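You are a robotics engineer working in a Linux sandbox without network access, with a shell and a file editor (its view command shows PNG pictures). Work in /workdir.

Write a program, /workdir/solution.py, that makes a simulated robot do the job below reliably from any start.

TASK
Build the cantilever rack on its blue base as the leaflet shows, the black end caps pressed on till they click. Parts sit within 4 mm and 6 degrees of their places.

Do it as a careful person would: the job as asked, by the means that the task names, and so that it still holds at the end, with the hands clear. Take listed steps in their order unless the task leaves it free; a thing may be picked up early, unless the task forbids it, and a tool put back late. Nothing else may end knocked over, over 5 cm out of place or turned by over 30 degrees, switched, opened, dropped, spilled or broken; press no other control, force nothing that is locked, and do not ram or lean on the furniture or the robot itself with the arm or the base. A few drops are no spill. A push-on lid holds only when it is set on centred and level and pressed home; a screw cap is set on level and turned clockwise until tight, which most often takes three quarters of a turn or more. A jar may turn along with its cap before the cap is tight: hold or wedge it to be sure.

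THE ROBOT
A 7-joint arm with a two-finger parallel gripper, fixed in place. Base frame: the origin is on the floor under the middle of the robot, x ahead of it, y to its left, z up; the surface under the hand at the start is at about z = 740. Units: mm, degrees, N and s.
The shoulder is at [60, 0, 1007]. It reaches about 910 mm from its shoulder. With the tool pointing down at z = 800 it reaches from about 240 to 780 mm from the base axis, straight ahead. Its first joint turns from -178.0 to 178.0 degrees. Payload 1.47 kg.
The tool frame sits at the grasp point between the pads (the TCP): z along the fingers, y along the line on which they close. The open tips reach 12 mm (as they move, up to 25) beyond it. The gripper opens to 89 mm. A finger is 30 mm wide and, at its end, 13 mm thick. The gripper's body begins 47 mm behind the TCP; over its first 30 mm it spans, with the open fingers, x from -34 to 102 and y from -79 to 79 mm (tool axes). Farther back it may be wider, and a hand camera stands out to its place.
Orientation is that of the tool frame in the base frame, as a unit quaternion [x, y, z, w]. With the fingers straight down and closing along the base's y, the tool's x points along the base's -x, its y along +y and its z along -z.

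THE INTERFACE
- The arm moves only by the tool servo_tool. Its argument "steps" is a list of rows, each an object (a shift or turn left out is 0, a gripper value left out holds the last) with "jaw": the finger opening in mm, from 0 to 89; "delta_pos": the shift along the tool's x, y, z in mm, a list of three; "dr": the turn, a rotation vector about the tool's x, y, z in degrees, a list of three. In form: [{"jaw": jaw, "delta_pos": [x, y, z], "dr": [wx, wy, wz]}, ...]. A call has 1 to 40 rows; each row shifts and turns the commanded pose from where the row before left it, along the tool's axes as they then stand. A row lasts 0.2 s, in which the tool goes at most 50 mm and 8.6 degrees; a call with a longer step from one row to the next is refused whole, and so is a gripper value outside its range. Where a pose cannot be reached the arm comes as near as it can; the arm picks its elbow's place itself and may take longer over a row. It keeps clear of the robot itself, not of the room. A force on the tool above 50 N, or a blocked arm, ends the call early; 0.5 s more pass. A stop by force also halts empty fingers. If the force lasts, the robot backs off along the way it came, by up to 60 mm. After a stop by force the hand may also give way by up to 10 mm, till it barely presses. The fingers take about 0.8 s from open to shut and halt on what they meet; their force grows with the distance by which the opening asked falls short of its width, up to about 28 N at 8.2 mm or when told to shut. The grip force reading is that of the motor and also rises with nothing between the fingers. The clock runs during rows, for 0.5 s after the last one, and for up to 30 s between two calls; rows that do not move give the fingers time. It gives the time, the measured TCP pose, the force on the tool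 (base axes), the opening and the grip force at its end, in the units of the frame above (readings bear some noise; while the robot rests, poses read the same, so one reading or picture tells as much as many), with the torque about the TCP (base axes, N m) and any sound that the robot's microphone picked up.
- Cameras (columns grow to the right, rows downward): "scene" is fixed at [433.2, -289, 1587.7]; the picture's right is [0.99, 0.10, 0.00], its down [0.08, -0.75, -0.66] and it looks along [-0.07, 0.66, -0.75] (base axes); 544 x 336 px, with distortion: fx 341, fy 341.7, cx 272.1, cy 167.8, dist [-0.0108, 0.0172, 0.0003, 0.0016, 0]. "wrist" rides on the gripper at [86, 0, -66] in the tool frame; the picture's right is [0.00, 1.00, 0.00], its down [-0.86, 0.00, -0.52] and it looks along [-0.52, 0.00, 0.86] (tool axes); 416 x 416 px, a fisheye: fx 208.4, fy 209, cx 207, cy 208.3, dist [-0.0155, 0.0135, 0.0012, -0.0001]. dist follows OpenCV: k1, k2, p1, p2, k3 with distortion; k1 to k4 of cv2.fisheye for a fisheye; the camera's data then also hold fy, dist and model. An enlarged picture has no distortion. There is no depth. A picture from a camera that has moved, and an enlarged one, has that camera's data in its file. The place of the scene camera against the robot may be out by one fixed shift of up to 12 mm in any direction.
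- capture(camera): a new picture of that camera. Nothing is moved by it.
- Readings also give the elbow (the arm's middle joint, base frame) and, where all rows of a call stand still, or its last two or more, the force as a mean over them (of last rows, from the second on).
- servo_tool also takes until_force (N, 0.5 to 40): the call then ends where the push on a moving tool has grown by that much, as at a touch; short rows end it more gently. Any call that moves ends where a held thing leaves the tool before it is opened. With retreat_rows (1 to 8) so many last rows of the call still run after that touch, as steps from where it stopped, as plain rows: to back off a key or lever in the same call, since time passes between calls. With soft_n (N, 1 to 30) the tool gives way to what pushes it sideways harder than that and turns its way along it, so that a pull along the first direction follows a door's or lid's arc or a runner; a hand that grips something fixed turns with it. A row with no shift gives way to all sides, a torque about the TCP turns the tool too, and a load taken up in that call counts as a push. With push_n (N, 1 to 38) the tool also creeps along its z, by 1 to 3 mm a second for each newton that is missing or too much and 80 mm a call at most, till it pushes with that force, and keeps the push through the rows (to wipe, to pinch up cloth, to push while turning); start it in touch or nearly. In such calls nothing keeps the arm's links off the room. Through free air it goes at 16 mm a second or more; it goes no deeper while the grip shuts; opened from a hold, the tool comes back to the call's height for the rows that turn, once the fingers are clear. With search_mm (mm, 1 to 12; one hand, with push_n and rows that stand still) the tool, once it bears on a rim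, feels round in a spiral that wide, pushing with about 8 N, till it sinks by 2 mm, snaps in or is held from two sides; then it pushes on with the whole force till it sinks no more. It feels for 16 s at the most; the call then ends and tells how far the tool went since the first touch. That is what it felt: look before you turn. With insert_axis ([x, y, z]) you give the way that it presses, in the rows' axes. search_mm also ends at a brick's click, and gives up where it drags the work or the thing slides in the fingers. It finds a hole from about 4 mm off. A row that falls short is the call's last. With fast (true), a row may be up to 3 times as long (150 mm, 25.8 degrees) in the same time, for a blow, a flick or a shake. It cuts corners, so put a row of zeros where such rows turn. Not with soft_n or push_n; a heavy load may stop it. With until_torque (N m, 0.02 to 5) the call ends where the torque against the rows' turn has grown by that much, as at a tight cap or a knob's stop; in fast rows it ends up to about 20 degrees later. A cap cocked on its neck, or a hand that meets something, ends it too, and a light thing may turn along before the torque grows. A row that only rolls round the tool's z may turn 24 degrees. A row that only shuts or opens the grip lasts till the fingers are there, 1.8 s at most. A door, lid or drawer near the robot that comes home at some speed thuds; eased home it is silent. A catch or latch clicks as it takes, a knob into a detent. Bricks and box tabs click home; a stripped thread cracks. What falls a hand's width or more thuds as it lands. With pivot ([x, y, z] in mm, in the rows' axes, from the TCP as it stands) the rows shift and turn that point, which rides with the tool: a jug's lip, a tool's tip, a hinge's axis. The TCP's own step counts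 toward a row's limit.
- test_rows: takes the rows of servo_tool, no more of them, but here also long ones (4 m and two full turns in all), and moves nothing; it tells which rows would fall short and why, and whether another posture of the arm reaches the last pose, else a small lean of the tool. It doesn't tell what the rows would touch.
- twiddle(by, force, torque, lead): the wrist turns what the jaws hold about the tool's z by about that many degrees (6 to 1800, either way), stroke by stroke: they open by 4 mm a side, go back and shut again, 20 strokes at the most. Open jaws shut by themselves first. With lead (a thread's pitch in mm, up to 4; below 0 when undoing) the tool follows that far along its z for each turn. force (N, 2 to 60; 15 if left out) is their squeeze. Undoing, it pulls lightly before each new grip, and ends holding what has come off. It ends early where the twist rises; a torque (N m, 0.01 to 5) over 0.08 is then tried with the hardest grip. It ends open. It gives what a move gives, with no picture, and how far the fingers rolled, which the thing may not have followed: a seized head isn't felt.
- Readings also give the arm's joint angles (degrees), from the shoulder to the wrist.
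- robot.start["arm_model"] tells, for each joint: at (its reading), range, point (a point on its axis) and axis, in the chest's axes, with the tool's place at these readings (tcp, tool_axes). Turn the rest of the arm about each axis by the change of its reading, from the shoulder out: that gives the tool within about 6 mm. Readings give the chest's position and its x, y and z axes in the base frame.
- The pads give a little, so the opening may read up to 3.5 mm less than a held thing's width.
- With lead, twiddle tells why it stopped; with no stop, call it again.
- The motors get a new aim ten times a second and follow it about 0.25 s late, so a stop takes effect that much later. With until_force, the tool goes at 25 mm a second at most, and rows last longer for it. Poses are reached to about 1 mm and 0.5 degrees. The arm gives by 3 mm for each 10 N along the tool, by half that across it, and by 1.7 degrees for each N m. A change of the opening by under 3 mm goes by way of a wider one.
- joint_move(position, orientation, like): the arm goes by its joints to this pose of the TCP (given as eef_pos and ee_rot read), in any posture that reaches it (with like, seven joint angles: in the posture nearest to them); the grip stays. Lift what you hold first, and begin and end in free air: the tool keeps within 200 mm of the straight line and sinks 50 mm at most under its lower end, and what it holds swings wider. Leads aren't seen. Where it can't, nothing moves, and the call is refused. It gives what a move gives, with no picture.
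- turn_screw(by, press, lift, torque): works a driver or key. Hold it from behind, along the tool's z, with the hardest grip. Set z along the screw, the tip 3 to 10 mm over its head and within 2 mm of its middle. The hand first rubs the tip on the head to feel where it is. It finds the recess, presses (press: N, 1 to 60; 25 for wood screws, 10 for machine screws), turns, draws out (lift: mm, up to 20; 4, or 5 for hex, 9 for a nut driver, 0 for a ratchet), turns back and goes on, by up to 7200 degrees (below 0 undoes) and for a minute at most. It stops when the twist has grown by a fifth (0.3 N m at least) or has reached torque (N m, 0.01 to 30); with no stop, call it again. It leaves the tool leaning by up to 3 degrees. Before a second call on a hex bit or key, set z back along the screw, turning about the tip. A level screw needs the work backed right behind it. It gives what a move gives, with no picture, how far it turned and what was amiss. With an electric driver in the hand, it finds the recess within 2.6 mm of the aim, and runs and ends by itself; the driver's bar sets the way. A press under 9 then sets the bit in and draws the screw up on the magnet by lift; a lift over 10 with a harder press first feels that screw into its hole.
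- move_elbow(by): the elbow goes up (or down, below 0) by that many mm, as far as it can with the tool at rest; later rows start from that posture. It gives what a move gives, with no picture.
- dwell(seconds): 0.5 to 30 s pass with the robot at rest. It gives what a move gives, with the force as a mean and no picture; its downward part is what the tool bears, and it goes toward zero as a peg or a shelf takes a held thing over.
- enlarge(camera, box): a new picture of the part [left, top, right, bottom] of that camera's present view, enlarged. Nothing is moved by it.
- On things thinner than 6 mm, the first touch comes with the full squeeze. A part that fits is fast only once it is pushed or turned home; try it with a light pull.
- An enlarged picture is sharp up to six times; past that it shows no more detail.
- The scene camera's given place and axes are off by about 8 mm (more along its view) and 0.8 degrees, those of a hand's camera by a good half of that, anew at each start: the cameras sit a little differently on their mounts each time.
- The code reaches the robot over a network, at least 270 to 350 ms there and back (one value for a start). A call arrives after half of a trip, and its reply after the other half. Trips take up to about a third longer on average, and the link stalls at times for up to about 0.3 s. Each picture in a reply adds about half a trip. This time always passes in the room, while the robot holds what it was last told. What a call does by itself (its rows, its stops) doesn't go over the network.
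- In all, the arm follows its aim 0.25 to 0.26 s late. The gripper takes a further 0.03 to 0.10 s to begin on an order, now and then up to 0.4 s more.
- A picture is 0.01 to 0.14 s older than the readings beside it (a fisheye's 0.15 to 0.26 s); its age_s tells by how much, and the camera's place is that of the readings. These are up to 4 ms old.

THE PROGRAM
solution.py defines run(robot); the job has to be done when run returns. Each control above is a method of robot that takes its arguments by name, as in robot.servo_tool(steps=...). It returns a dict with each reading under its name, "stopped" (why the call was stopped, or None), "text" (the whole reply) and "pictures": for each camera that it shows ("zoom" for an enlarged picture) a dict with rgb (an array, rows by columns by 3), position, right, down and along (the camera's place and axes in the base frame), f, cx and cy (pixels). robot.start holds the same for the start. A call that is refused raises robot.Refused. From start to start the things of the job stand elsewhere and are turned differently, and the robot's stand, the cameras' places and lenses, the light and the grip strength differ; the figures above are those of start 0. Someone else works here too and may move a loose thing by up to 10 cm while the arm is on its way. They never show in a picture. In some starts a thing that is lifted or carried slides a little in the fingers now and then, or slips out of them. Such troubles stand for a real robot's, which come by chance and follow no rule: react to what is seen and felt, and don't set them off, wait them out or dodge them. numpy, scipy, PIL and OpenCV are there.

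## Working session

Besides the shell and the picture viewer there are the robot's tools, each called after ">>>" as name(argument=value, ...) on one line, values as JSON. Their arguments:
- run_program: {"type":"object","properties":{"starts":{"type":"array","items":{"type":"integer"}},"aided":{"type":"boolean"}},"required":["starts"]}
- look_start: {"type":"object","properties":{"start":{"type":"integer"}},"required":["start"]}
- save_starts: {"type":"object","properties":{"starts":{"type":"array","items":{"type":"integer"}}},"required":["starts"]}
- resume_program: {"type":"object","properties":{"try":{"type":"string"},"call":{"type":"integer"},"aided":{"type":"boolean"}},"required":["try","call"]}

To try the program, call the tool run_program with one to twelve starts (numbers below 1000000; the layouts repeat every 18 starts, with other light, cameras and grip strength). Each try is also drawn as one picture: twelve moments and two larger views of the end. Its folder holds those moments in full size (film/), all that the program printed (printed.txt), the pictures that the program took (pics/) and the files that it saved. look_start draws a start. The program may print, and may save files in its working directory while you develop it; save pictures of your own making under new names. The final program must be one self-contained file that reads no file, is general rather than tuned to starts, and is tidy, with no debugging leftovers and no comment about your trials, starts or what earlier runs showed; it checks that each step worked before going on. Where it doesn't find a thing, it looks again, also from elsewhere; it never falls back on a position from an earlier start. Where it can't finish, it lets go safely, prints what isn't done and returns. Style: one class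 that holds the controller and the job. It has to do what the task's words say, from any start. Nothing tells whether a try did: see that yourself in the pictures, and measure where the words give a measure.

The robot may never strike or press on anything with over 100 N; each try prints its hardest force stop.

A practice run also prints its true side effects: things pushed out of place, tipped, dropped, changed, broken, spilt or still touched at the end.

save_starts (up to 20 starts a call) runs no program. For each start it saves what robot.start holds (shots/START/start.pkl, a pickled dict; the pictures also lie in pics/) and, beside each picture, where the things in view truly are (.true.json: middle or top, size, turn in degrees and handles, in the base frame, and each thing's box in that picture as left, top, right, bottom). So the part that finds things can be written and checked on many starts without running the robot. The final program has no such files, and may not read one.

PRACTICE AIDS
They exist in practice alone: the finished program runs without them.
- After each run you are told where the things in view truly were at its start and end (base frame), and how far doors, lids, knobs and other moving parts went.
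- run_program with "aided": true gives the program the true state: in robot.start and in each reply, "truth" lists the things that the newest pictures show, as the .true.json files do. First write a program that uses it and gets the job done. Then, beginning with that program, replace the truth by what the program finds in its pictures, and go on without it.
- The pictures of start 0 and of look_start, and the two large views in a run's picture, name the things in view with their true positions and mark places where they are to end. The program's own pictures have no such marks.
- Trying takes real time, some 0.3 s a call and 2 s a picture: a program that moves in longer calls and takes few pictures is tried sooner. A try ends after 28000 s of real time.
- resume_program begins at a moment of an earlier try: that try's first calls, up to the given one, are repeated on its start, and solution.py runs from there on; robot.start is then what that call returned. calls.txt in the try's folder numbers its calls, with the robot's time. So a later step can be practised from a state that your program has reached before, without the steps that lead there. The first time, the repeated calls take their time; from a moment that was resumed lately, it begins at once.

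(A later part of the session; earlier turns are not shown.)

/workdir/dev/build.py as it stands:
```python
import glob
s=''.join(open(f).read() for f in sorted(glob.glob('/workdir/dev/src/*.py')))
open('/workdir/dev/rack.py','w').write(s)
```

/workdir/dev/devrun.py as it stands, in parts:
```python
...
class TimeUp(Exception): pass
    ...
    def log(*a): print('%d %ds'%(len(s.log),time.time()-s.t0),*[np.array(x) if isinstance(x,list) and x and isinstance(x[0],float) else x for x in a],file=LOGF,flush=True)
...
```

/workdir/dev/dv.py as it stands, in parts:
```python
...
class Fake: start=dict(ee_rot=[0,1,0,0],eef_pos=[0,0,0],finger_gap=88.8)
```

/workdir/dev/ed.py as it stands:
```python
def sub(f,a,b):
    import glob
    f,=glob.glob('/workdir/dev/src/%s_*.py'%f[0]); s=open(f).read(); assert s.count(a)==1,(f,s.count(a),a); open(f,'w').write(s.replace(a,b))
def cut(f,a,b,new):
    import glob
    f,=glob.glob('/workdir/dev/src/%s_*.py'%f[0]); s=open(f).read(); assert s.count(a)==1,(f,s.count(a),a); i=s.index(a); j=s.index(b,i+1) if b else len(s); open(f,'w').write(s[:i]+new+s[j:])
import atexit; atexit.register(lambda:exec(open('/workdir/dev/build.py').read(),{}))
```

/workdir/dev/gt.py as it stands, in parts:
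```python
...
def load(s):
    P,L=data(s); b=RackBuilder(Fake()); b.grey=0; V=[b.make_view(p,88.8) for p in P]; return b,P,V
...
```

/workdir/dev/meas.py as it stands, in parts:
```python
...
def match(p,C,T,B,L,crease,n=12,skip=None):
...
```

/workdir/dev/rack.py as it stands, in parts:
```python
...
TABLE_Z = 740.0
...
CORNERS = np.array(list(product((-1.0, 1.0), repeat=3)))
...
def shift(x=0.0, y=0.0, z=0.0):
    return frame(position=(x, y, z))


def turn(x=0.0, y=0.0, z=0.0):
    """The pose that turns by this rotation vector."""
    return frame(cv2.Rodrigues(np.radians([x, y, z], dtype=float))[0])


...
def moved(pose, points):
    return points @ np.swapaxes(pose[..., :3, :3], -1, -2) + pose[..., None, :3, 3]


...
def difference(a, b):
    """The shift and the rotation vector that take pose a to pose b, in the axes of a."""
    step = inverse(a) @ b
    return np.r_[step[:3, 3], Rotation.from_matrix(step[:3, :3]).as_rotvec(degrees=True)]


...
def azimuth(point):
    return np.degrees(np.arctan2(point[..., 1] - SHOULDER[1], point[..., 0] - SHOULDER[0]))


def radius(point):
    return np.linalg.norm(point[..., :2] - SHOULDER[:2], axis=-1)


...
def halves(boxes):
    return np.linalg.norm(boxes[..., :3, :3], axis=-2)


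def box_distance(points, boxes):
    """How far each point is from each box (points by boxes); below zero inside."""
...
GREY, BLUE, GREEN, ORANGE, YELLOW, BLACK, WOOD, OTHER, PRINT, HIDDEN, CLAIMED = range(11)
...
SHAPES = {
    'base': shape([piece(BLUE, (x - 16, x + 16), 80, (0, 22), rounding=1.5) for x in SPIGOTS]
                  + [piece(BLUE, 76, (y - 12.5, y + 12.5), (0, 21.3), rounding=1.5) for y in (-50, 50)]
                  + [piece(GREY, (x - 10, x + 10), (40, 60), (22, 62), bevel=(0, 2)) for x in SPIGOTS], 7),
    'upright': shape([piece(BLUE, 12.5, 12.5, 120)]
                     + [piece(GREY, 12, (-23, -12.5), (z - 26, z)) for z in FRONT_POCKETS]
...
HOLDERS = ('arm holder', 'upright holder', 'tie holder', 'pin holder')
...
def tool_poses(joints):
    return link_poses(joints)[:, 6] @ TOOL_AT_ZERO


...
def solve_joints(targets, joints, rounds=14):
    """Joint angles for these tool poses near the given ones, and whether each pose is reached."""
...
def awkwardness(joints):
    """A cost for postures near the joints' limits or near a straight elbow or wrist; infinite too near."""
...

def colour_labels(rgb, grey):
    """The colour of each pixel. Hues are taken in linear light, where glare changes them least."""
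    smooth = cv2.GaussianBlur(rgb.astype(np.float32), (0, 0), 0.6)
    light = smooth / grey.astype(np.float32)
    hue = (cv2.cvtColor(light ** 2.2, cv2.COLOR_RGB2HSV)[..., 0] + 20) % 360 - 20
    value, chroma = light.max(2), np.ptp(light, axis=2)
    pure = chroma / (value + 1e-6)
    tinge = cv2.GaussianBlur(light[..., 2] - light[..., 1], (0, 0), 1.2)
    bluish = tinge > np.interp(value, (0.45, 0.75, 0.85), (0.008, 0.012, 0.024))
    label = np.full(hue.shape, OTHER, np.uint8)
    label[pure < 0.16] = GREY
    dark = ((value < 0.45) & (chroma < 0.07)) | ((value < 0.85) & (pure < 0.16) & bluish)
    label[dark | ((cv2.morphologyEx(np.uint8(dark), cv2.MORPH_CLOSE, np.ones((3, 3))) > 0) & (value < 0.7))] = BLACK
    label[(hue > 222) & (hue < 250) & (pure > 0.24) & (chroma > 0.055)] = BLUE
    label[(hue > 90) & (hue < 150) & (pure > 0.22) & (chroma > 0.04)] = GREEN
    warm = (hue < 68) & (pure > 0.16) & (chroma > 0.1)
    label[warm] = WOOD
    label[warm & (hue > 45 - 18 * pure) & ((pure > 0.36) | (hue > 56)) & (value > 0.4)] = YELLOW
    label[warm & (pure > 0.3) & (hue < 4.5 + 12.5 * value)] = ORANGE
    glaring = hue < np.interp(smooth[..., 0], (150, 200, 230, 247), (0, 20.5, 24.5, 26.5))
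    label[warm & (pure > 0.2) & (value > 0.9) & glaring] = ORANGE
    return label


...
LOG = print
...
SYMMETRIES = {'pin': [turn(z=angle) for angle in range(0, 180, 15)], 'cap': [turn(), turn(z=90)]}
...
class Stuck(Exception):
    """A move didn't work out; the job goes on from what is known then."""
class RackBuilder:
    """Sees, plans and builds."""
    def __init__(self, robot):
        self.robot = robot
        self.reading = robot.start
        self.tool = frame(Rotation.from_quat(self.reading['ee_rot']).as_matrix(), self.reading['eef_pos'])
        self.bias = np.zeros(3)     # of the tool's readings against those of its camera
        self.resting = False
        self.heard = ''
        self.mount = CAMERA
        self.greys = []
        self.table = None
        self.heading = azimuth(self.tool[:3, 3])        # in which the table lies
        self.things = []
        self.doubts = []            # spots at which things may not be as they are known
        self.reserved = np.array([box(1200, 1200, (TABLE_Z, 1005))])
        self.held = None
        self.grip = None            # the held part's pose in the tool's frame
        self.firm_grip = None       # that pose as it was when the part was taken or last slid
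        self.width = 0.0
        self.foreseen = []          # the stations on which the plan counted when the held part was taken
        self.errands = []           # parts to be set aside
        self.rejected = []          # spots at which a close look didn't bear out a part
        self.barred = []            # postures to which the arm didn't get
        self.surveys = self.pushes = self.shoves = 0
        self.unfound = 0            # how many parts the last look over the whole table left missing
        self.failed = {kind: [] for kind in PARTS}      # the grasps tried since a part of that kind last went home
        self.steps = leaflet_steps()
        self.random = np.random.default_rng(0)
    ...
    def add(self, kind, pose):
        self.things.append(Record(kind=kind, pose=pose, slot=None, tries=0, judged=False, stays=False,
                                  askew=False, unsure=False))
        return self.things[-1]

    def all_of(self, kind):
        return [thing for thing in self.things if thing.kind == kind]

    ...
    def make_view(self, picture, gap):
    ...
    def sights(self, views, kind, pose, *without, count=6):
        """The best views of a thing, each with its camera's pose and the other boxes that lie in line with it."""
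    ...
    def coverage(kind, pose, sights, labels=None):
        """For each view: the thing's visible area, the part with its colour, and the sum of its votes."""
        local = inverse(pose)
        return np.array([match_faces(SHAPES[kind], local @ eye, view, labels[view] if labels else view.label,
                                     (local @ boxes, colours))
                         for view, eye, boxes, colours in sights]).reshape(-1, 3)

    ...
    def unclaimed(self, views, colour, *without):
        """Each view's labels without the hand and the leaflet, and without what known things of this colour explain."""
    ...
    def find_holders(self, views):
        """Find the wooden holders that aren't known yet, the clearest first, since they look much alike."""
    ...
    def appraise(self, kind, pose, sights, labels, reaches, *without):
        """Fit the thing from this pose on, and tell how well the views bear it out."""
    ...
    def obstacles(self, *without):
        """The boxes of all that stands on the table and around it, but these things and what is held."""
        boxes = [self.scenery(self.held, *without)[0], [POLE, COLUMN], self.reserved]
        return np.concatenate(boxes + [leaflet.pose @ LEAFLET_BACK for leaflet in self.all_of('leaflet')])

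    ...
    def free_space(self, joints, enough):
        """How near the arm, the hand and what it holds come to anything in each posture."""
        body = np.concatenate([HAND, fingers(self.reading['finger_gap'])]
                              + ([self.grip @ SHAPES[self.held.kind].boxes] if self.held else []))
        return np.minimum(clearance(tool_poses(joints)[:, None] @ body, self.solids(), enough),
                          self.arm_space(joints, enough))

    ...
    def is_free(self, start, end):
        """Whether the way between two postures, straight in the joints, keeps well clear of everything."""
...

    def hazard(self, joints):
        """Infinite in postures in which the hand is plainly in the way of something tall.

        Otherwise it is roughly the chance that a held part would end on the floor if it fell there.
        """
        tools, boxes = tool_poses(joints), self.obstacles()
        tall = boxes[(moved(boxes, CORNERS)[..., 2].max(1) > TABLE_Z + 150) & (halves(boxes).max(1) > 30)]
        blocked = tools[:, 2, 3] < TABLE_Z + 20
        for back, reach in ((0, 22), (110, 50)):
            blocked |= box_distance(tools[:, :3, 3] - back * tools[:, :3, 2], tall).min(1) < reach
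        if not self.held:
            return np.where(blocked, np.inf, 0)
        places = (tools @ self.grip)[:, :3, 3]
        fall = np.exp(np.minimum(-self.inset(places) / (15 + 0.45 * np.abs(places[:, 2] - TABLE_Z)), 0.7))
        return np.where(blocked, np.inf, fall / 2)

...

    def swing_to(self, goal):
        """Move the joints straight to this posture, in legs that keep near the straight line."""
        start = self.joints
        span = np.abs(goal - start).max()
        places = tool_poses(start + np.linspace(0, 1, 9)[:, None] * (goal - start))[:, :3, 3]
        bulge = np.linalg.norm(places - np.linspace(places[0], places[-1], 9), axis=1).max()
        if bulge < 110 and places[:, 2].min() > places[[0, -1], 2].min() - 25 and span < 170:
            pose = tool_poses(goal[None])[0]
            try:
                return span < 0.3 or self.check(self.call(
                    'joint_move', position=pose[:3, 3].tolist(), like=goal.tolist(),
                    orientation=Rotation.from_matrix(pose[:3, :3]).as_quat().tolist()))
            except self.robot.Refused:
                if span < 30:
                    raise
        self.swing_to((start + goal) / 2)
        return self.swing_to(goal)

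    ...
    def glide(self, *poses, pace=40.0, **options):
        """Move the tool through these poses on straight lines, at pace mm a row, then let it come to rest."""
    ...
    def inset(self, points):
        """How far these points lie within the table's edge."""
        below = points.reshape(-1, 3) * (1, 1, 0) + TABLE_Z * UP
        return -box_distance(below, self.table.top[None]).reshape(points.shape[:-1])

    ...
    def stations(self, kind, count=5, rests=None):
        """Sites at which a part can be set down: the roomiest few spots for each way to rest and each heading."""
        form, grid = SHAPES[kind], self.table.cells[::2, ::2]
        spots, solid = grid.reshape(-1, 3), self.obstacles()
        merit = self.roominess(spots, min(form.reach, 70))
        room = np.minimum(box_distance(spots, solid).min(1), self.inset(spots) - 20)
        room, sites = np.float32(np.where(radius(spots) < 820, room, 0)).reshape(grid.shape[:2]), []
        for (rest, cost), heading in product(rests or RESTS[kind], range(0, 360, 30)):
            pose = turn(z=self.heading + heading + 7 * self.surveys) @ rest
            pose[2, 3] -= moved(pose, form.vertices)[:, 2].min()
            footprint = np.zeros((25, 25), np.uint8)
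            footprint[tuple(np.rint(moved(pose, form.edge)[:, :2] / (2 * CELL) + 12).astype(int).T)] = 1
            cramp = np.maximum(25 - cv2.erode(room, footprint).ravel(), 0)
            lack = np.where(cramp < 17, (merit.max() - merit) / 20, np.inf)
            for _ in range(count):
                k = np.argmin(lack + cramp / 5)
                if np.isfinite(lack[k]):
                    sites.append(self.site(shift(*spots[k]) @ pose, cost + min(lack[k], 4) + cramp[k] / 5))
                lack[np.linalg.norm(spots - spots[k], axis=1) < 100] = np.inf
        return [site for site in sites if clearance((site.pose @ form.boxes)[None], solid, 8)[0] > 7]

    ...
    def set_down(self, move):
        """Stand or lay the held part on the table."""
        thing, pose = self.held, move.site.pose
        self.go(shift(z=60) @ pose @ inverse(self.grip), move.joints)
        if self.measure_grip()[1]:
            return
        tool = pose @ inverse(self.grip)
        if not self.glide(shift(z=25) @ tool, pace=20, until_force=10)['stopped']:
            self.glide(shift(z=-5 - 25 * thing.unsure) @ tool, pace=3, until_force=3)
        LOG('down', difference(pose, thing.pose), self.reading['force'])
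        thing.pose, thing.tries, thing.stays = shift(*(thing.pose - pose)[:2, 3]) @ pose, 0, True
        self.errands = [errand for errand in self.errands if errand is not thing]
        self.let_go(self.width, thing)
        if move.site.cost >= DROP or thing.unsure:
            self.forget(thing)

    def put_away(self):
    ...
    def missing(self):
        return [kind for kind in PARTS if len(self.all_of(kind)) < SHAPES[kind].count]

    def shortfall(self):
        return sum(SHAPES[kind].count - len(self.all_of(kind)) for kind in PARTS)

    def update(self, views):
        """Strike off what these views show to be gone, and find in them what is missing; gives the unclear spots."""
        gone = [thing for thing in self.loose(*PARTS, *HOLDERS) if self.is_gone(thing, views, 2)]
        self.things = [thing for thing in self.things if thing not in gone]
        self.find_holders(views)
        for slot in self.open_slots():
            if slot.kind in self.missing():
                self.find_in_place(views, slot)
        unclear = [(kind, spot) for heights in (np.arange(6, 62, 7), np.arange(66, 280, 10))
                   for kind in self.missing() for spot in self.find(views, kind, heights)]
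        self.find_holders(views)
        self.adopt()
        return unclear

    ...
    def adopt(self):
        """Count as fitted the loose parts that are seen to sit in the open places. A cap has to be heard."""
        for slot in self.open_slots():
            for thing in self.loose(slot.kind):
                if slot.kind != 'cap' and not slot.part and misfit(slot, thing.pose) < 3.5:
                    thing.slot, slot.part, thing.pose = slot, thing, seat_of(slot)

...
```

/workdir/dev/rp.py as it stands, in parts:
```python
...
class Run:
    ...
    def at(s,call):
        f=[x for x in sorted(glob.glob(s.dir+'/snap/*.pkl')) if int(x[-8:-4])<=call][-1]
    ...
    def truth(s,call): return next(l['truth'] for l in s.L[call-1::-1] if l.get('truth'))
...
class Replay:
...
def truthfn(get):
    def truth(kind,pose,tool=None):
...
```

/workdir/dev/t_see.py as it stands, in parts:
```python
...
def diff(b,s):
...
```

```bash
cd /workdir/dev; export OMP_NUM_THREADS=1 OPENBLAS_NUM_THREADS=1
python3 - <<'EOF'
import glob,re,numpy as np
n=0
for f in sorted(glob.glob('/workdir/runs/0[23]*/log.txt')):
    if int(f.split('/')[-2][:3])<22: continue
    L=open(f).read().split('\n')
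    for k,l in enumerate(L):
        m=re.match(r'\s*(\d+)\s+\d+s down \[(.*?)\]',l)
        if m:
            n+=1; v=np.array(m.group(2).split(),float)
            if np.linalg.norm(v[:3])>5.5: print(f.split('/')[-2],m.group(1),v[:3],'|',re.sub(' +',' ',L[k-1])[10:110])
print(n)
EOF
cat > /tmp/e.py <<'EOF'
from ed import *
cut('h','    def hazard(','    def swing_to(','''    def is_blocked(self, tools):
        """Whether the hand is plainly in the way of the table or of something tall at each of these poses."""
        boxes = self.obstacles()
        tall = boxes[(moved(boxes, CORNERS)[..., 2].max(1) > TABLE_Z + 150) & (halves(boxes).max(1) > 30)]
        blocked = tools[:, 2, 3] < TABLE_Z + 20
        for back, reach in ((0, 22), (110, 50)):
            blocked |= box_distance(tools[:, :3, 3] - back * tools[:, :3, 2], tall).min(1) < reach
        return blocked

    def hazard(self, tools):
        """Roughly the chance that the held part would end on the floor or out of reach if it fell at each pose."""
        places = (tools @ self.grip)[:, :3, 3]
        margin = np.minimum(self.inset(places), 840 - radius(places))
        scatter = 15 + (0.8 if self.held.kind in SYMMETRIES else 0.5) * np.abs(places[:, 2] - TABLE_Z)
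        return np.exp(np.minimum(-margin / scatter, 0.7)) / 2

    def waypoints(self, ends):
        """Postures scattered round two postures, above them and between them, and some with the arm drawn in."""
        near = ends[0] + np.r_[np.zeros(36), np.ones(36), self.random.random(60)][:, None] * (ends[1] - ends[0])
        offsets = self.random.uniform((-200, -150, 0), (240, 150, 400), (len(near), 3))
        offsets *= self.random.uniform(0.2, 1, (len(near), 1))
        heights = tool_poses(ends)[:, 2, 3]
        levels = np.r_[np.repeat(heights, 36), np.full(60, heights.min())]
        if self.held:
            near = np.vstack([near, near[72:], np.repeat(ends[[heights.argmax()]], 150, axis=0)])
            offsets = np.vstack([offsets, self.random.uniform((-220, -220, 0), (220, 220, 30), (210, 3))])
            levels = np.r_[levels, heights.min() + np.ptp(heights) * np.repeat([0, 0.5, 0.8, 1], (120, 30, 30, 30))]
        poses = tool_poses(near)
        for pose, offset, level in zip(poses, offsets, levels):
            pose[:3, 3] = np.r_[pose[:2, 3], level] + turn(z=azimuth(pose[:3, 3]))[:3, :3] @ offset
        guess = near.copy()
        guess[::2, 2] *= self.random.random(len(near) // 2)
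        over, reached = solve_joints(poses, guess, 7)
        tucked = ends[0] + self.random.integers(0, 3, (16, 7)) / 2 * (ends[1] - ends[0])
        tucked[:, 1:4:2] = self.random.uniform((-30, 60), (15, 120), (16, 2))
        jittered = self.random.normal(np.repeat(ends, 16, axis=0), 9)
        nodes = np.vstack([over[reached & (np.abs(over - near).max(1) < 90)], tucked, jittered])
        return nodes[np.isfinite(awkwardness(nodes))]

    def leg_costs(self, starts, ends):
        """What it costs to go straight between these postures: for the joints' travel, and for the held part's risk."""
        cost = np.linalg.norm((ends - starts) * (1, 1, 1, 1, 0.4, 0.4, 0.2), axis=1)
        stages = [tool_poses(starts + share * (ends - starts)) for share in (1 / 6, 1 / 2, 5 / 6)]
        if self.held:
            length = 1.5 * np.linalg.norm(np.diff(stages, axis=0)[..., :3, 3], axis=2).sum(0)
            cost += 3 * (length + cost) * sum(self.hazard(tools) for tools in stages)
        return np.where(np.any([self.is_blocked(tools) for tools in stages], axis=0), np.inf, cost + 40)

    def route(self, goal, direct, effort):
        """A short free way from here to the posture goal; with a part in the hand, a low one over the table."""
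        ends = np.array([self.joints, goal])
        if direct and not self.held and self.is_free(*ends):
            return [goal]
        nodes = np.vstack([self.waypoints(ends) for _ in range(effort)])
        space = self.free_space(nodes, 60)
        nodes, cramp = np.vstack([ends, nodes[space > 26][:450]]), np.r_[0, 0, 60 - space[space > 26][:450]]
        first, second = np.triu_indices(len(nodes), 1)
        length = np.zeros((len(nodes),) * 2)
        length[first, second] = self.leg_costs(nodes[first], nodes[second])
        length += length.T + cramp + cramp[:, None]
        if not direct:
            length[0, 1] = length[1, 0] = np.inf
        free = set()
        for _ in range(400):
            distance, previous = dijkstra(length, indices=0, return_predecessors=True)
            if np.isinf(distance[1]):
                break
            way = [1]
            while way[0]:
                way.insert(0, previous[way[0]])
            for i, j in sorted(set(zip(way, way[1:])) - free, key=min):
                if not self.is_free(nodes[i], nodes[j]):
                    length[i, j] = length[j, i] = np.inf
                    for k in {i, j} - {0, 1}:
                        length[k] += 6
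                    break
                free.add((i, j))
            else:
                return list(nodes[way[1:]])
        return []

''')
EOF
PYTHONPATH=. python3 /tmp/e.py; time python3 t60.py cap
```

```text
023_start167 500 [-28.1   1.4  -0.4] | rip tie [ 5. -0.6 2.2 -2.8] 0.57 0.66 0.66 T?
023_start167 528 [-30.2  -0.   -0.3] | rip tie [ 1. -0.5 1.3 2.1] 0.51 0.63 0.56 T?
023_start167 712 [-45.3   0.9  -0.7] | rip tie [ 1.2 -0.2 -0.7 -0.4] 0.63 0.67 0.85 T[-33.3 -1. -29. ] tilt 90/93 G[28. 0. 26.]
024_start157 634 [-0.1  0.4  5.7] | rip arm [-1.5 0.3 4.6 1.6] 0.66 0.73 0.66 T[ 0. 0.5 -3.3] tilt 16/13 G[ 0. -1. 41.]
025_start176 386 [ 8.8 -0.1 -0.1] | rip tie [ 5.1 0.2 5.8 -7. ] 0.64 0.73 0.82 T[-4.6 -1.4 -6.2] tilt 90/95 G[-8. 1. 18.]
025_start176 803 [ 6.3  0.1 -0. ] | grip tie [ 1.3 -0.1 2.2 -1.8] 0.63 0.70 0.72 T[-6. -0.3 -2. ] tilt 90/90 G[-4. 13. 6.]
025_start176 998 [12.3 -0.5  0.2] | grip tie [-0.5 -0.1 -0.1 0.2] 0.71 0.72 0.69 T[-1. -0.3 -1.9] tilt 90/90 G[-24. 0. -33.]
025_start176 1136 [27.6 -0.4 -0.7] |  grip tie [ 0.8 -0.5 -2. 33. ] 0.17 0.57 0.15 T[26.9 0.6 -1.3] tilt 90/96 G[-9. -1. 18.]
025_start176 1635 [-27.1   0.1   1. ] |  grip tie [ 1.2 0.1 -1.2 -0.2] 0.51 0.54 0.79 T[ -9.8 -0.1 -25.3] tilt 90/94 G[ 51. -1. 118.]
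025_start176 1847 [-27.8   1.4  -0.5] |  grip tie [ 1.2 -0.2 -0.8 -0.7] 0.59 0.70 0.87 T[ 0.4 0. -1.4] tilt 90/90 G[12. 0. 81.]
026_start188 193 [ 0.5  4.6 16.8] | rip arm [ 0.2 -0. -0.3 0.3] 0.79 0.80 0.46 T[ 6.6 -0.6 -5.7] tilt 16/4 G[-5. 0. 40.]
027_start189 440 [  0.1 -64.9   0.6] | rip arm [-5.7 -0.2 -5.5 -7.3] -0.26 -0.17 0.14 T?
037_start301 393 [-0.2 -0.1 22.5] | rip upright [ 1. -0.3 -0.7 -0.5] 0.51 0.53 0.59 T[-0.6 0.2 0.1] tilt 0/0 G[11. -0. 18.]
505
310 690 [442.   65.8 256.4 299.6   3.    0.5] [[615, 339, 811], [541, 431, 836], [449, 459, 1013], [341, 423, 1039]]
310 746 [497.   53.4 291.  326.2   2.    0.5] [[-132, 424, 810], [167, 520, 1066], [164, 456, 1039]]
311 778 [712.2  58.3 293.  299.5   3.    0.5] [[-122, 445, 810], [206, 578, 836], [248, 543, 1010], [386, 456, 1039]]
311 803 [353.6 109.5 253.3 303.6   3.    0.6] [[510, 288, 809], [504, 336, 903], [397, 344, 1043], [383, 276, 1039]]
312 746 [718.7  47.7 239.6 300.    3.    0.5] [[630, 53, 811], [460, 419, 828], [376, 422, 1021], [302, 369, 1040]]
312 888 [438.6  48.6 236.1 302.    3.    0.8] [[593, 52, 809], [601, 210, 868], [498, 237, 1041], [435, 248, 1040]]
315 294 none
315 1240 [382.5  47.7 274.7 300.3   2.    0.6] [[605, 334, 811], [423, 417, 1013], [343, 374, 1040]]
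315 1265 [468.4 116.4 341.1 299.9   3.    0.5] [[398, 84, 810], [458, 158, 894], [330, 283, 1007], [212, 252, 1039]]
315 1291 [568.2 108.2 344.  299.9   3.    0.5] [[581, 45, 812], [546, 184, 832], [381, 219, 1005], [212, 252, 1039]]
316 663 [685.8  77.1 338.1 299.8   3.    0.6] [[604, -35, 809], [661, 172, 814], [491, 392, 1015], [375, 403, 1039]]
316 689 [525.6  66.9 267.8 329.7   3.    0.7] [[514, 37, 810], [645, 155, 823], [527, 283, 1069], [500, 274, 1039]]
317 733 [523.8  56.9 252.9 300.8   3.    0.4] [[374, -669, 811], [408, -488, 817], [476, -409, 1040], [399, -360, 1040]]
317 760 [913.2  79.5 241.8 317.1   3.    0.5] [[307, -726, 806], [572, -223, 828], [437, -174, 1057], [399, -181, 1039]]
318 778 [478.4  61.1 253.5 300.    3.    0.6] [[478, 309, 810], [429, 442, 824], [344, 520, 1014], [287, 430, 1039]]
318 803 [555.6  83.6 355.6 300.7   2.    0.3] [[554, 571, 807], [465, 561, 827], [106, 417, 1040]]
320 721 [484.6  45.3 250.2 299.8   3.    0.8] [[573, 51, 809], [557, 209, 838], [491, 336, 1019], [429, 277, 1039]]
320 768 [720.1  54.  243.4 305.3   3.    0.6] [[580, 47, 810], [484, 436, 839], [365, 418, 1045], [300, 402, 1039]]
322 886 [572.1  54.2 313.6 311.1   2.    0.3] [[-228, 424, 810], [133, 543, 1051], [74, 468, 1040]]
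322 935 [710.9  49.4 258.8 317.9   3.    0.6] [[-228, 425, 810], [68, 598, 823], [243, 501, 1057], [254, 460, 1040]]
551 979 none
551 1179 [470.5  56.  239.5 299.8   3.    0.4] [[372, -667, 809], [400, -515, 834], [450, -413, 1034], [398, -351, 1039]]
551 1207 [878.5  80.3 326.4 300.    3.    0.4] [[310, -727, 809], [535, -340, 826], [512, -132, 1007], [385, -171, 1040]]
upright 23 len, risk, high, top, legs, s [402.9  66.4 388.4 229.9   1.9   0.3]
tie 20 len, risk, high, top, legs, s [436.6  48.1 178.8 200.8   2.4   0.7]
arm 15 len, risk, high, top, legs, s [532.   80.1 231.  210.7   2.3   0.7]
pin 10 len, risk, high, top, legs, s [623.6  78.4 176.8 219.4   3.    0.6]
cap 21 len, risk, high, top, legs, s [576.2  67.6 279.6 305.4   2.8   0.5]
real	1m23.001s
user	1m21.941s
sys	0m1.040s
```

```bash
cd /workdir/dev; export OMP_NUM_THREADS=1 OPENBLAS_NUM_THREADS=1
cat > /tmp/e.py <<'EOF'
from ed import *
sub('h','length[k] += 6','length[k] += 0.03 * distance[1]')
sub('j','''        LOG('down', difference(pose, thing.pose), self.reading['force'])
''','''        LOG('down', difference(pose, thing.pose), self.reading['force'])
        if thing.pose[2, 3] > pose[2, 3] + 12 and not thing.unsure and len(self.uneven) < 4:
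            self.uneven.append(pose @ SHAPES[thing.kind].boxes)
            self.foreseen = []
            self.glide(shift(z=60) @ tool, pace=20)
            raise Stuck(f'the {thing.kind} met something above the table')
''')
sub('f','''        self.barred = []  ''','''        self.uneven = []            # spaces in which a part couldn't be set down
        self.barred = []  ''')
sub('i','''grid.reshape(-1, 3), self.obstacles()''','''grid.reshape(-1, 3), np.concatenate([self.obstacles()] + self.uneven)''')
sub('k','''        self.find_holders(views)
        self.adopt()''','''        self.find_holders(views)
        self.things += [thing for thing in gone if thing.kind in HOLDERS and not self.all_of(thing.kind)]
        self.adopt()''')
sub('k','''"""Strike off what these views show to be gone, and find in them what is missing; gives the unclear spots."""''','''"""Strike off the parts that these views show to be gone, and find what is missing; gives the unclear spots.

        A holder counts as being where it was until it is found elsewhere.
        """''')
EOF
PYTHONPATH=. python3 /tmp/e.py; time python3 t60.py
```

```text
upright 23 len, risk, high, top, legs, s [402.9  66.4 388.4 229.9   1.9   0.4]
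tie 21 len, risk, high, top, legs, s [476.2  61.9 230.9 220.8   2.2   0.7]
arm 16 len, risk, high, top, legs, s [522.2  93.1 269.5 232.3   2.1   0.8]
pin 10 len, risk, high, top, legs, s [528.8  98.2 220.5 229.8   2.7   0.8]
cap 21 len, risk, high, top, legs, s [576.   70.3 280.9 307.6   2.7   0.6]
real	0m56.137s
user	0m55.617s
sys	0m0.508s
```

```bash
cd /workdir/dev; export OMP_NUM_THREADS=1 OPENBLAS_NUM_THREADS=1
cat > /tmp/e.py <<'EOF'
from ed import *
sub('h','length[k] += 0.03 * distance[1]','length[k] += 6 + distance[1] * attempt / 5000')
sub('h','for _ in range(400):','for attempt in range(400):')
EOF
PYTHONPATH=. python3 /tmp/e.py; (python3 t60.py > /tmp/o60 &) ; cat > t61.py <<'EOF'
from rp import *
import sys
PAL=np.array([(200,200,200),(0,0,255),(0,200,0),(255,100,0),(255,255,0),(0,0,0),(170,120,70),(255,0,255),(1,1,1),(9,9,9),(9,9,9)],np.uint8)
def sheet(items,fn='/tmp/m.png',size=390):
    rows=[]
    for name,calls in items:
        r=Run(name); b=RackBuilder(Fake()); V={}
        for p in r.P:
            if p['call']<=max(calls)+3: V[p['call']]=(b.make_view(p,p['gap']),p,b.greys[-1])
        top=[];bot=[]
        for c in calls:
            v,p,g=V[min(V,key=lambda k:abs(k-c))]; print(name,p['call'],g)
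            top.append(cv2.resize(p['rgb'],(size,size))); bot.append(cv2.resize(PAL[v.label],(size,size),interpolation=0))
        rows+=[np.hstack(top),np.hstack(bot)]
    cv2.imwrite(fn,np.vstack(rows)[...,::-1])
if __name__=='__main__': sheet([(a.split(':')[0],list(map(int,a.split(':')[1].split(',')))) for a in sys.argv[1:]])
EOF
python3 t61.py 037_start301:121,127,60,399 028_start205:30,45,60,75; sleep 45; cat /tmp/o60
```

```text
037_start301 121 [250. 241. 221.]
037_start301 127 [251. 242. 220.]
037_start301 61 [213. 204. 185.]
037_start301 399 [240. 231. 210.]
028_start205 29 [255. 255. 254.]
028_start205 44 [255. 255. 254.]
028_start205 59 [255. 255. 254.]
028_start205 74 [255. 255. 254.]
```

View /tmp/m.png

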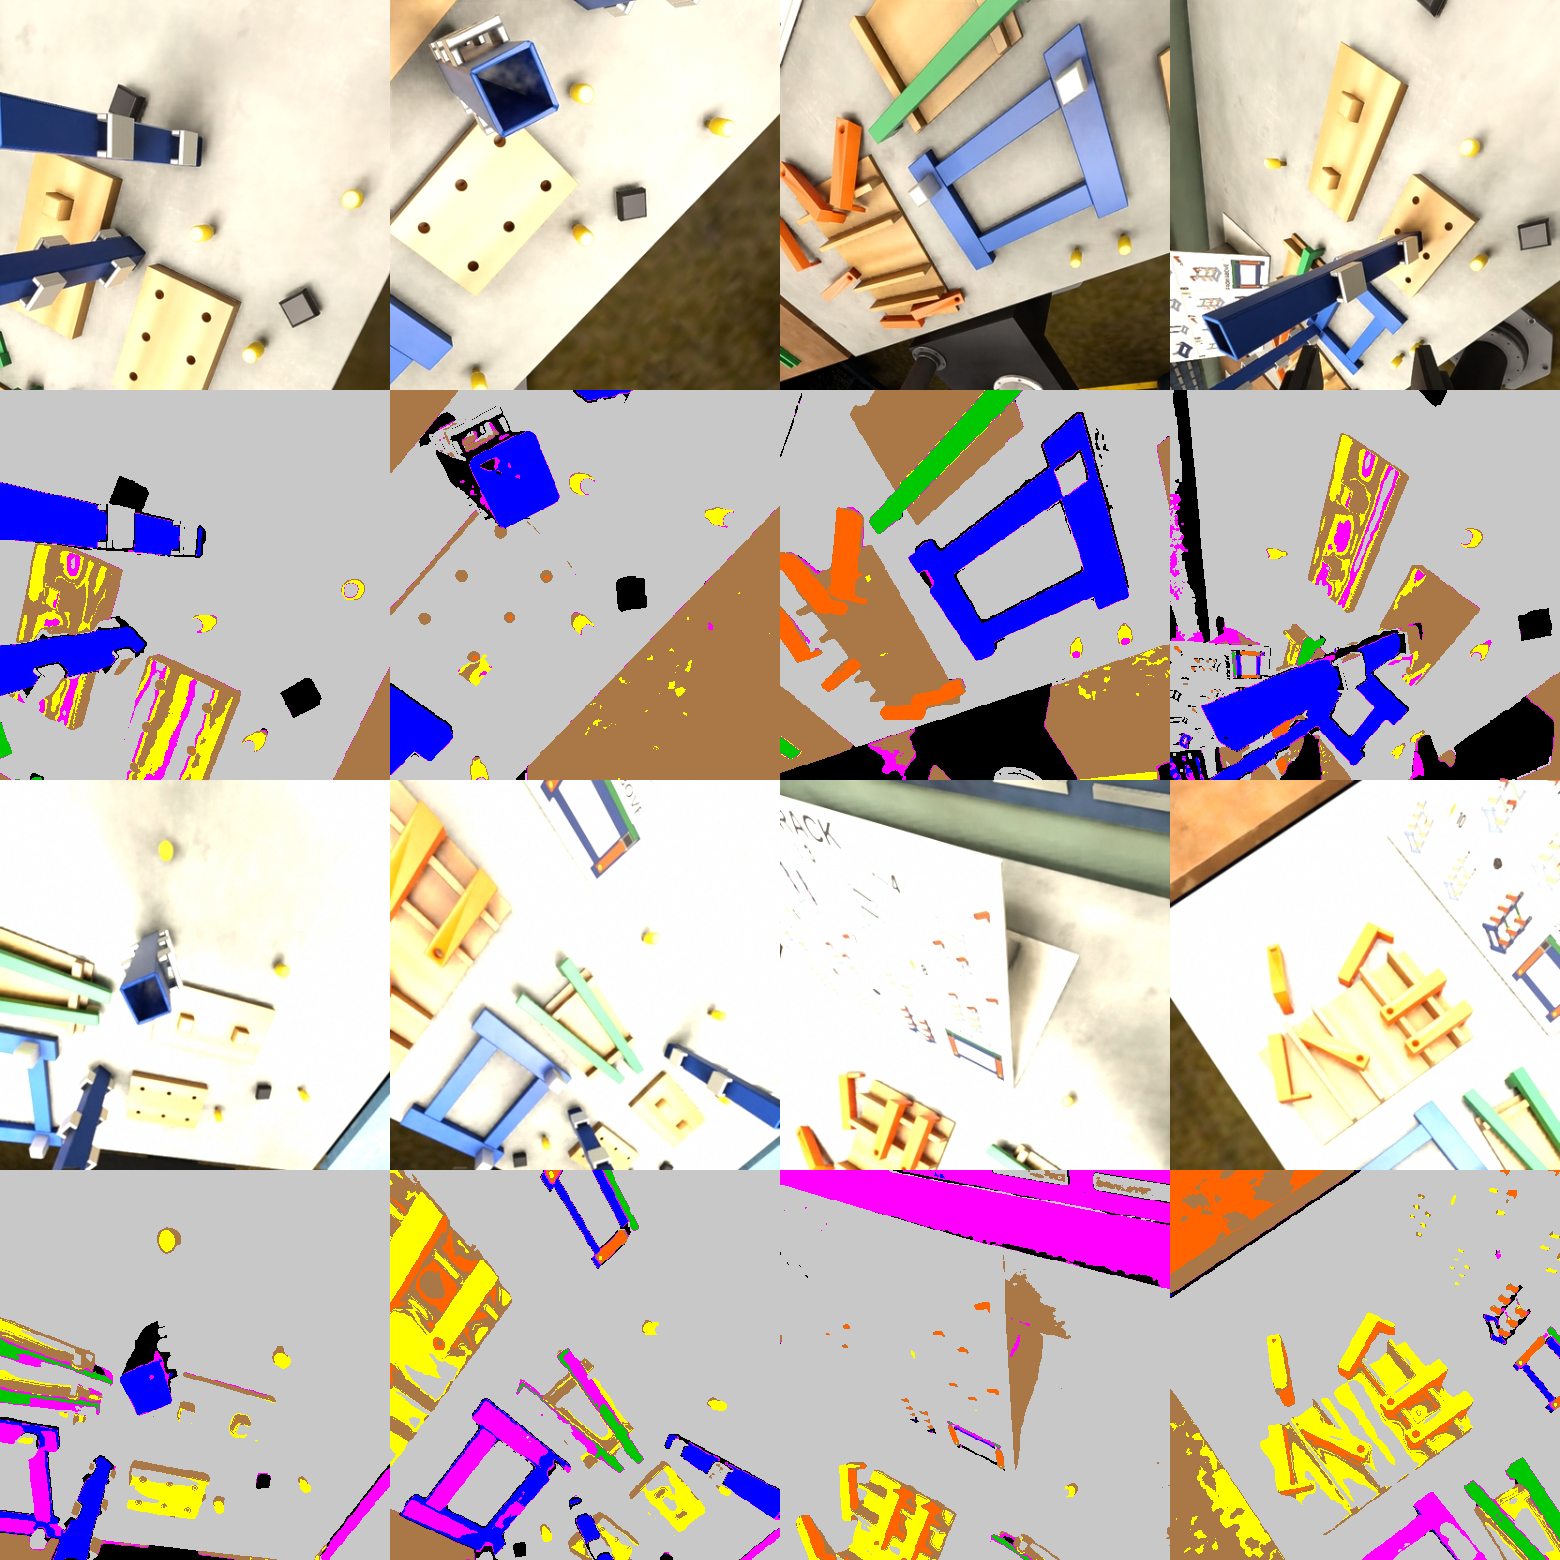

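```bash
cd /workdir/dev; export OMP_NUM_THREADS=1 OPENBLAS_NUM_THREADS=1; cat /tmp/o60; cat > t62.py <<'EOF'
# stock-taking from the first survey's pictures
from rp import *
import re
def one(name):
    r=Run(name); c=int(next(l for l in open(r.dir+'/log.txt') if ' mount ' in l).split()[0])
    f=sorted(glob.glob(r.dir+'/snap/*.pkl'))[0]; b=r.at(int(f[-8:-4])); b.greys=[]; old=b.things
    b.things=[t for t in old if t.kind in('leaflet','base')]; V=[b.make_view(p,p['gap']) for p in r.P if p['call']<=c][3:]
    t0=time.time(); un=b.update(V); T=r.L[0]['truth'] if r.L[0].get('truth') else r.truth(5)
    T=[x for l in r.L[:c] for x in (l.get('truth') or [])]; tf=truthfn(lambda:T); sh=[];err=[]
    for t in b.things:
        if t.kind=='pin' or t.kind in HOLDERS:
            S=b.sights(V,t.kind,t.pose,t); a=b.appraise(t.kind,t.pose,S,b.unclaimed(V,SHAPES[t.kind].colours[0],t),(2,),t); ar,ri,ga=b.coverage(t.kind,t.pose,S).T
            sh.append((t.kind,a.share,ga.sum()/ar.sum()))
        if t.kind=='pin': err.append(min(np.linalg.norm(t.pose[:3,3]-x['centre']) for x in T if x['name'].endswith('pin')))
    m=lambda k:np.round(np.min([s[1:] for s in sh if s[0].endswith(k)] or [[0,0]],0),2)
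    print(name,'grey',np.percentile(np.array(b.greys)[:,0],[50,90]).round(),'missing',b.missing(),b.shortfall(),[h for h in HOLDERS if not b.all_of(h)],'pin',m('pin'),'err %.1f'%max(err+[0]),'holder',m('holder'),flush=True)
if __name__=='__main__':
    from multiprocessing import Pool
    with Pool(2) as p: p.map(one,sys.argv[1:],1)
EOF
cat > t63.py <<'EOF'
from rp import *
o=[]
for d in sorted(glob.glob('/workdir/runs/0[23]*')):
    S=sorted(glob.glob(d+'/snap/*.pkl'))
    if S and int(d.split('/')[-1][:3])>=22:
        g=np.array(pickle.load(open(S[0],'rb'))['greys'])[:,0]; o.append((int(np.percentile(g,90)),d.split('/')[-1]))
print(len(o),sorted(o)[::-1][:16],sorted(o)[:4])
EOF
python3 t63.py
```

```text
upright 23 len, risk, high, top, legs, s [402.9  66.4 388.4 229.9   1.9   0.4]
tie 21 len, risk, high, top, legs, s [466.5  54.8 211.9 209.4   2.3   0.7]
arm 16 len, risk, high, top, legs, s [513.3  94.  262.8 233.9   2.2   0.8]
pin 10 len, risk, high, top, legs, s [534.3  99.5 235.8 229.6   2.7   0.8]
cap 21 len, risk, high, top, legs, s [577.1  68.3 280.2 307.5   2.8   0.6]
59 [(245, '037_start301'), (235, '023_start167'), (228, '037_start551'), (227, '026_start183'), (222, '028_start207'), (219, '022_start158'), (210, '037_start322'), (209, '027_start189'), (209, '023_start151'), (209, '022_start156'), (207, '028_start206'), (205, '028_start211'), (205, '025_start160'), (202, '037_start311'), (202, '025_start174'), (201, '028_start196')] [(148, '028_start200'), (154, '025_start186'), (156, '023_start168'), (164, '028_start222')]
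```

```bash
cd /workdir/dev; export OMP_NUM_THREADS=1 OPENBLAS_NUM_THREADS=1; R="037_start301 023_start167 037_start551 026_start183 028_start207 028_start200 037_start312 037_start316"; time python3 t62.py $R
cat > /tmp/e.py <<'EOF'
from ed import *
sub('d','''    label[warm & (hue > 45 - 18 * pure) & ((pure > 0.36) | (hue > 56)) & (value > 0.4)] = YELLOW
''','''    washed = (smooth[..., 1] > 238) & (smooth[..., 2] > 150)
    label[washed & ((pure > 0.11) | (smooth[..., 1] - smooth[..., 2] > 0.5 * (grey[1] - grey[2]) + 22))] = WOOD
    yellow = warm & (hue > 45 - 18 * pure) & ((pure > 0.36) | (hue > 56)) & (value > 0.4) & ~washed
    label[yellow | (washed & filled_out(yellow & (pure > 0.45)))] = YELLOW
''')
sub('d','''def colour_labels(rgb, grey):''','''def filled_out(mask):
    """The convex hulls of the small patches of a mask."""
    hulls = np.zeros(mask.shape, np.uint8)
    for contour in cv2.findContours(np.uint8(mask), cv2.RETR_EXTERNAL, cv2.CHAIN_APPROX_SIMPLE)[0]:
        if 6 < len(contour) and max(cv2.boundingRect(contour)[2:]) < len(mask) / 4:
            cv2.fillConvexPoly(hulls, cv2.convexHull(contour), 1)
    return cv2.dilate(hulls, np.ones((3, 3))) > 0


def colour_labels(rgb, grey):''')
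EOF
PYTHONPATH=. python3 /tmp/e.py; python3 t62.py $R;  python3 t61.py 037_start301:121,127,60,399 023_start167:30,45,60,75
```

```text
023_start167 grey [214. 236.] missing [] 0 [] pin [0.86 0.84] err 1.9 holder [0.78 0.72]
037_start301 grey [216. 231.] missing ['pin'] 2 [] pin [0.77 0.31] err 0.9 holder [0.76 0.57]
037_start551 grey [216. 228.] missing ['pin'] 1 [] pin [0.71 0.3 ] err 0.7 holder [0.77 0.39]
026_start183 grey [215. 227.] missing ['pin'] 2 ['pin holder'] pin [0.78 0.32] err 1.8 holder [0.81 0.85]
028_start200 grey [136. 148.] missing [] 0 [] pin [0.63 0.8 ] err 1.7 holder [0.78 0.94]
028_start207 grey [202. 219.] missing ['pin'] 2 [] pin [0.79 0.47] err 1.3 holder [0.78 0.82]
037_start312 grey [170. 179.] missing [] 0 [] pin [0.46 0.59] err 14.5 holder [0.7  0.92]
037_start316 grey [170. 175.] missing [] 0 [] pin [0.72 0.86] err 1.3 holder [0.76 0.93]
023_start167 grey [214. 236.] missing [] 0 [] pin [0.75 0.51] err 2.0 holder [0.82 0.84]
037_start301 grey [216. 231.] missing ['pin'] 2 [] pin [0.73 0.43] err 1.0 holder [0.84 0.88]
037_start551 grey [216. 228.] missing [] 0 [] pin [0.69 0.45] err 0.8 holder [0.79 0.82]
026_start183 grey [215. 227.] missing [] 0 [] pin [0.68 0.31] err 1.9 holder [0.81 0.93]
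028_start200 grey [136. 148.] missing [] 0 [] pin [0.63 0.8 ] err 1.7 holder [0.78 0.94]
028_start207 grey [202. 219.] missing ['pin'] 2 [] pin [0.69 0.46] err 1.3 holder [0.79 0.89]
037_start312 grey [170. 179.] missing [] 0 [] pin [0.46 0.59] err 14.5 holder [0.7  0.88]
037_start316 grey [170. 175.] missing [] 0 [] pin [0.72 0.86] err 1.3 holder [0.76 0.93]
037_start301 121 [250. 241. 221.]
037_start301 127 [251. 242. 220.]
037_start301 61 [213. 204. 185.]
037_start301 399 [240. 231. 210.]
023_start167 31 [203. 202. 192.]
023_start167 46 [223. 222. 212.]
023_start167 61 [210. 208. 198.]
023_start167 74 [246. 243. 237.]
real	1m23.604s
user	2m41.559s
sys	0m1.240s
```

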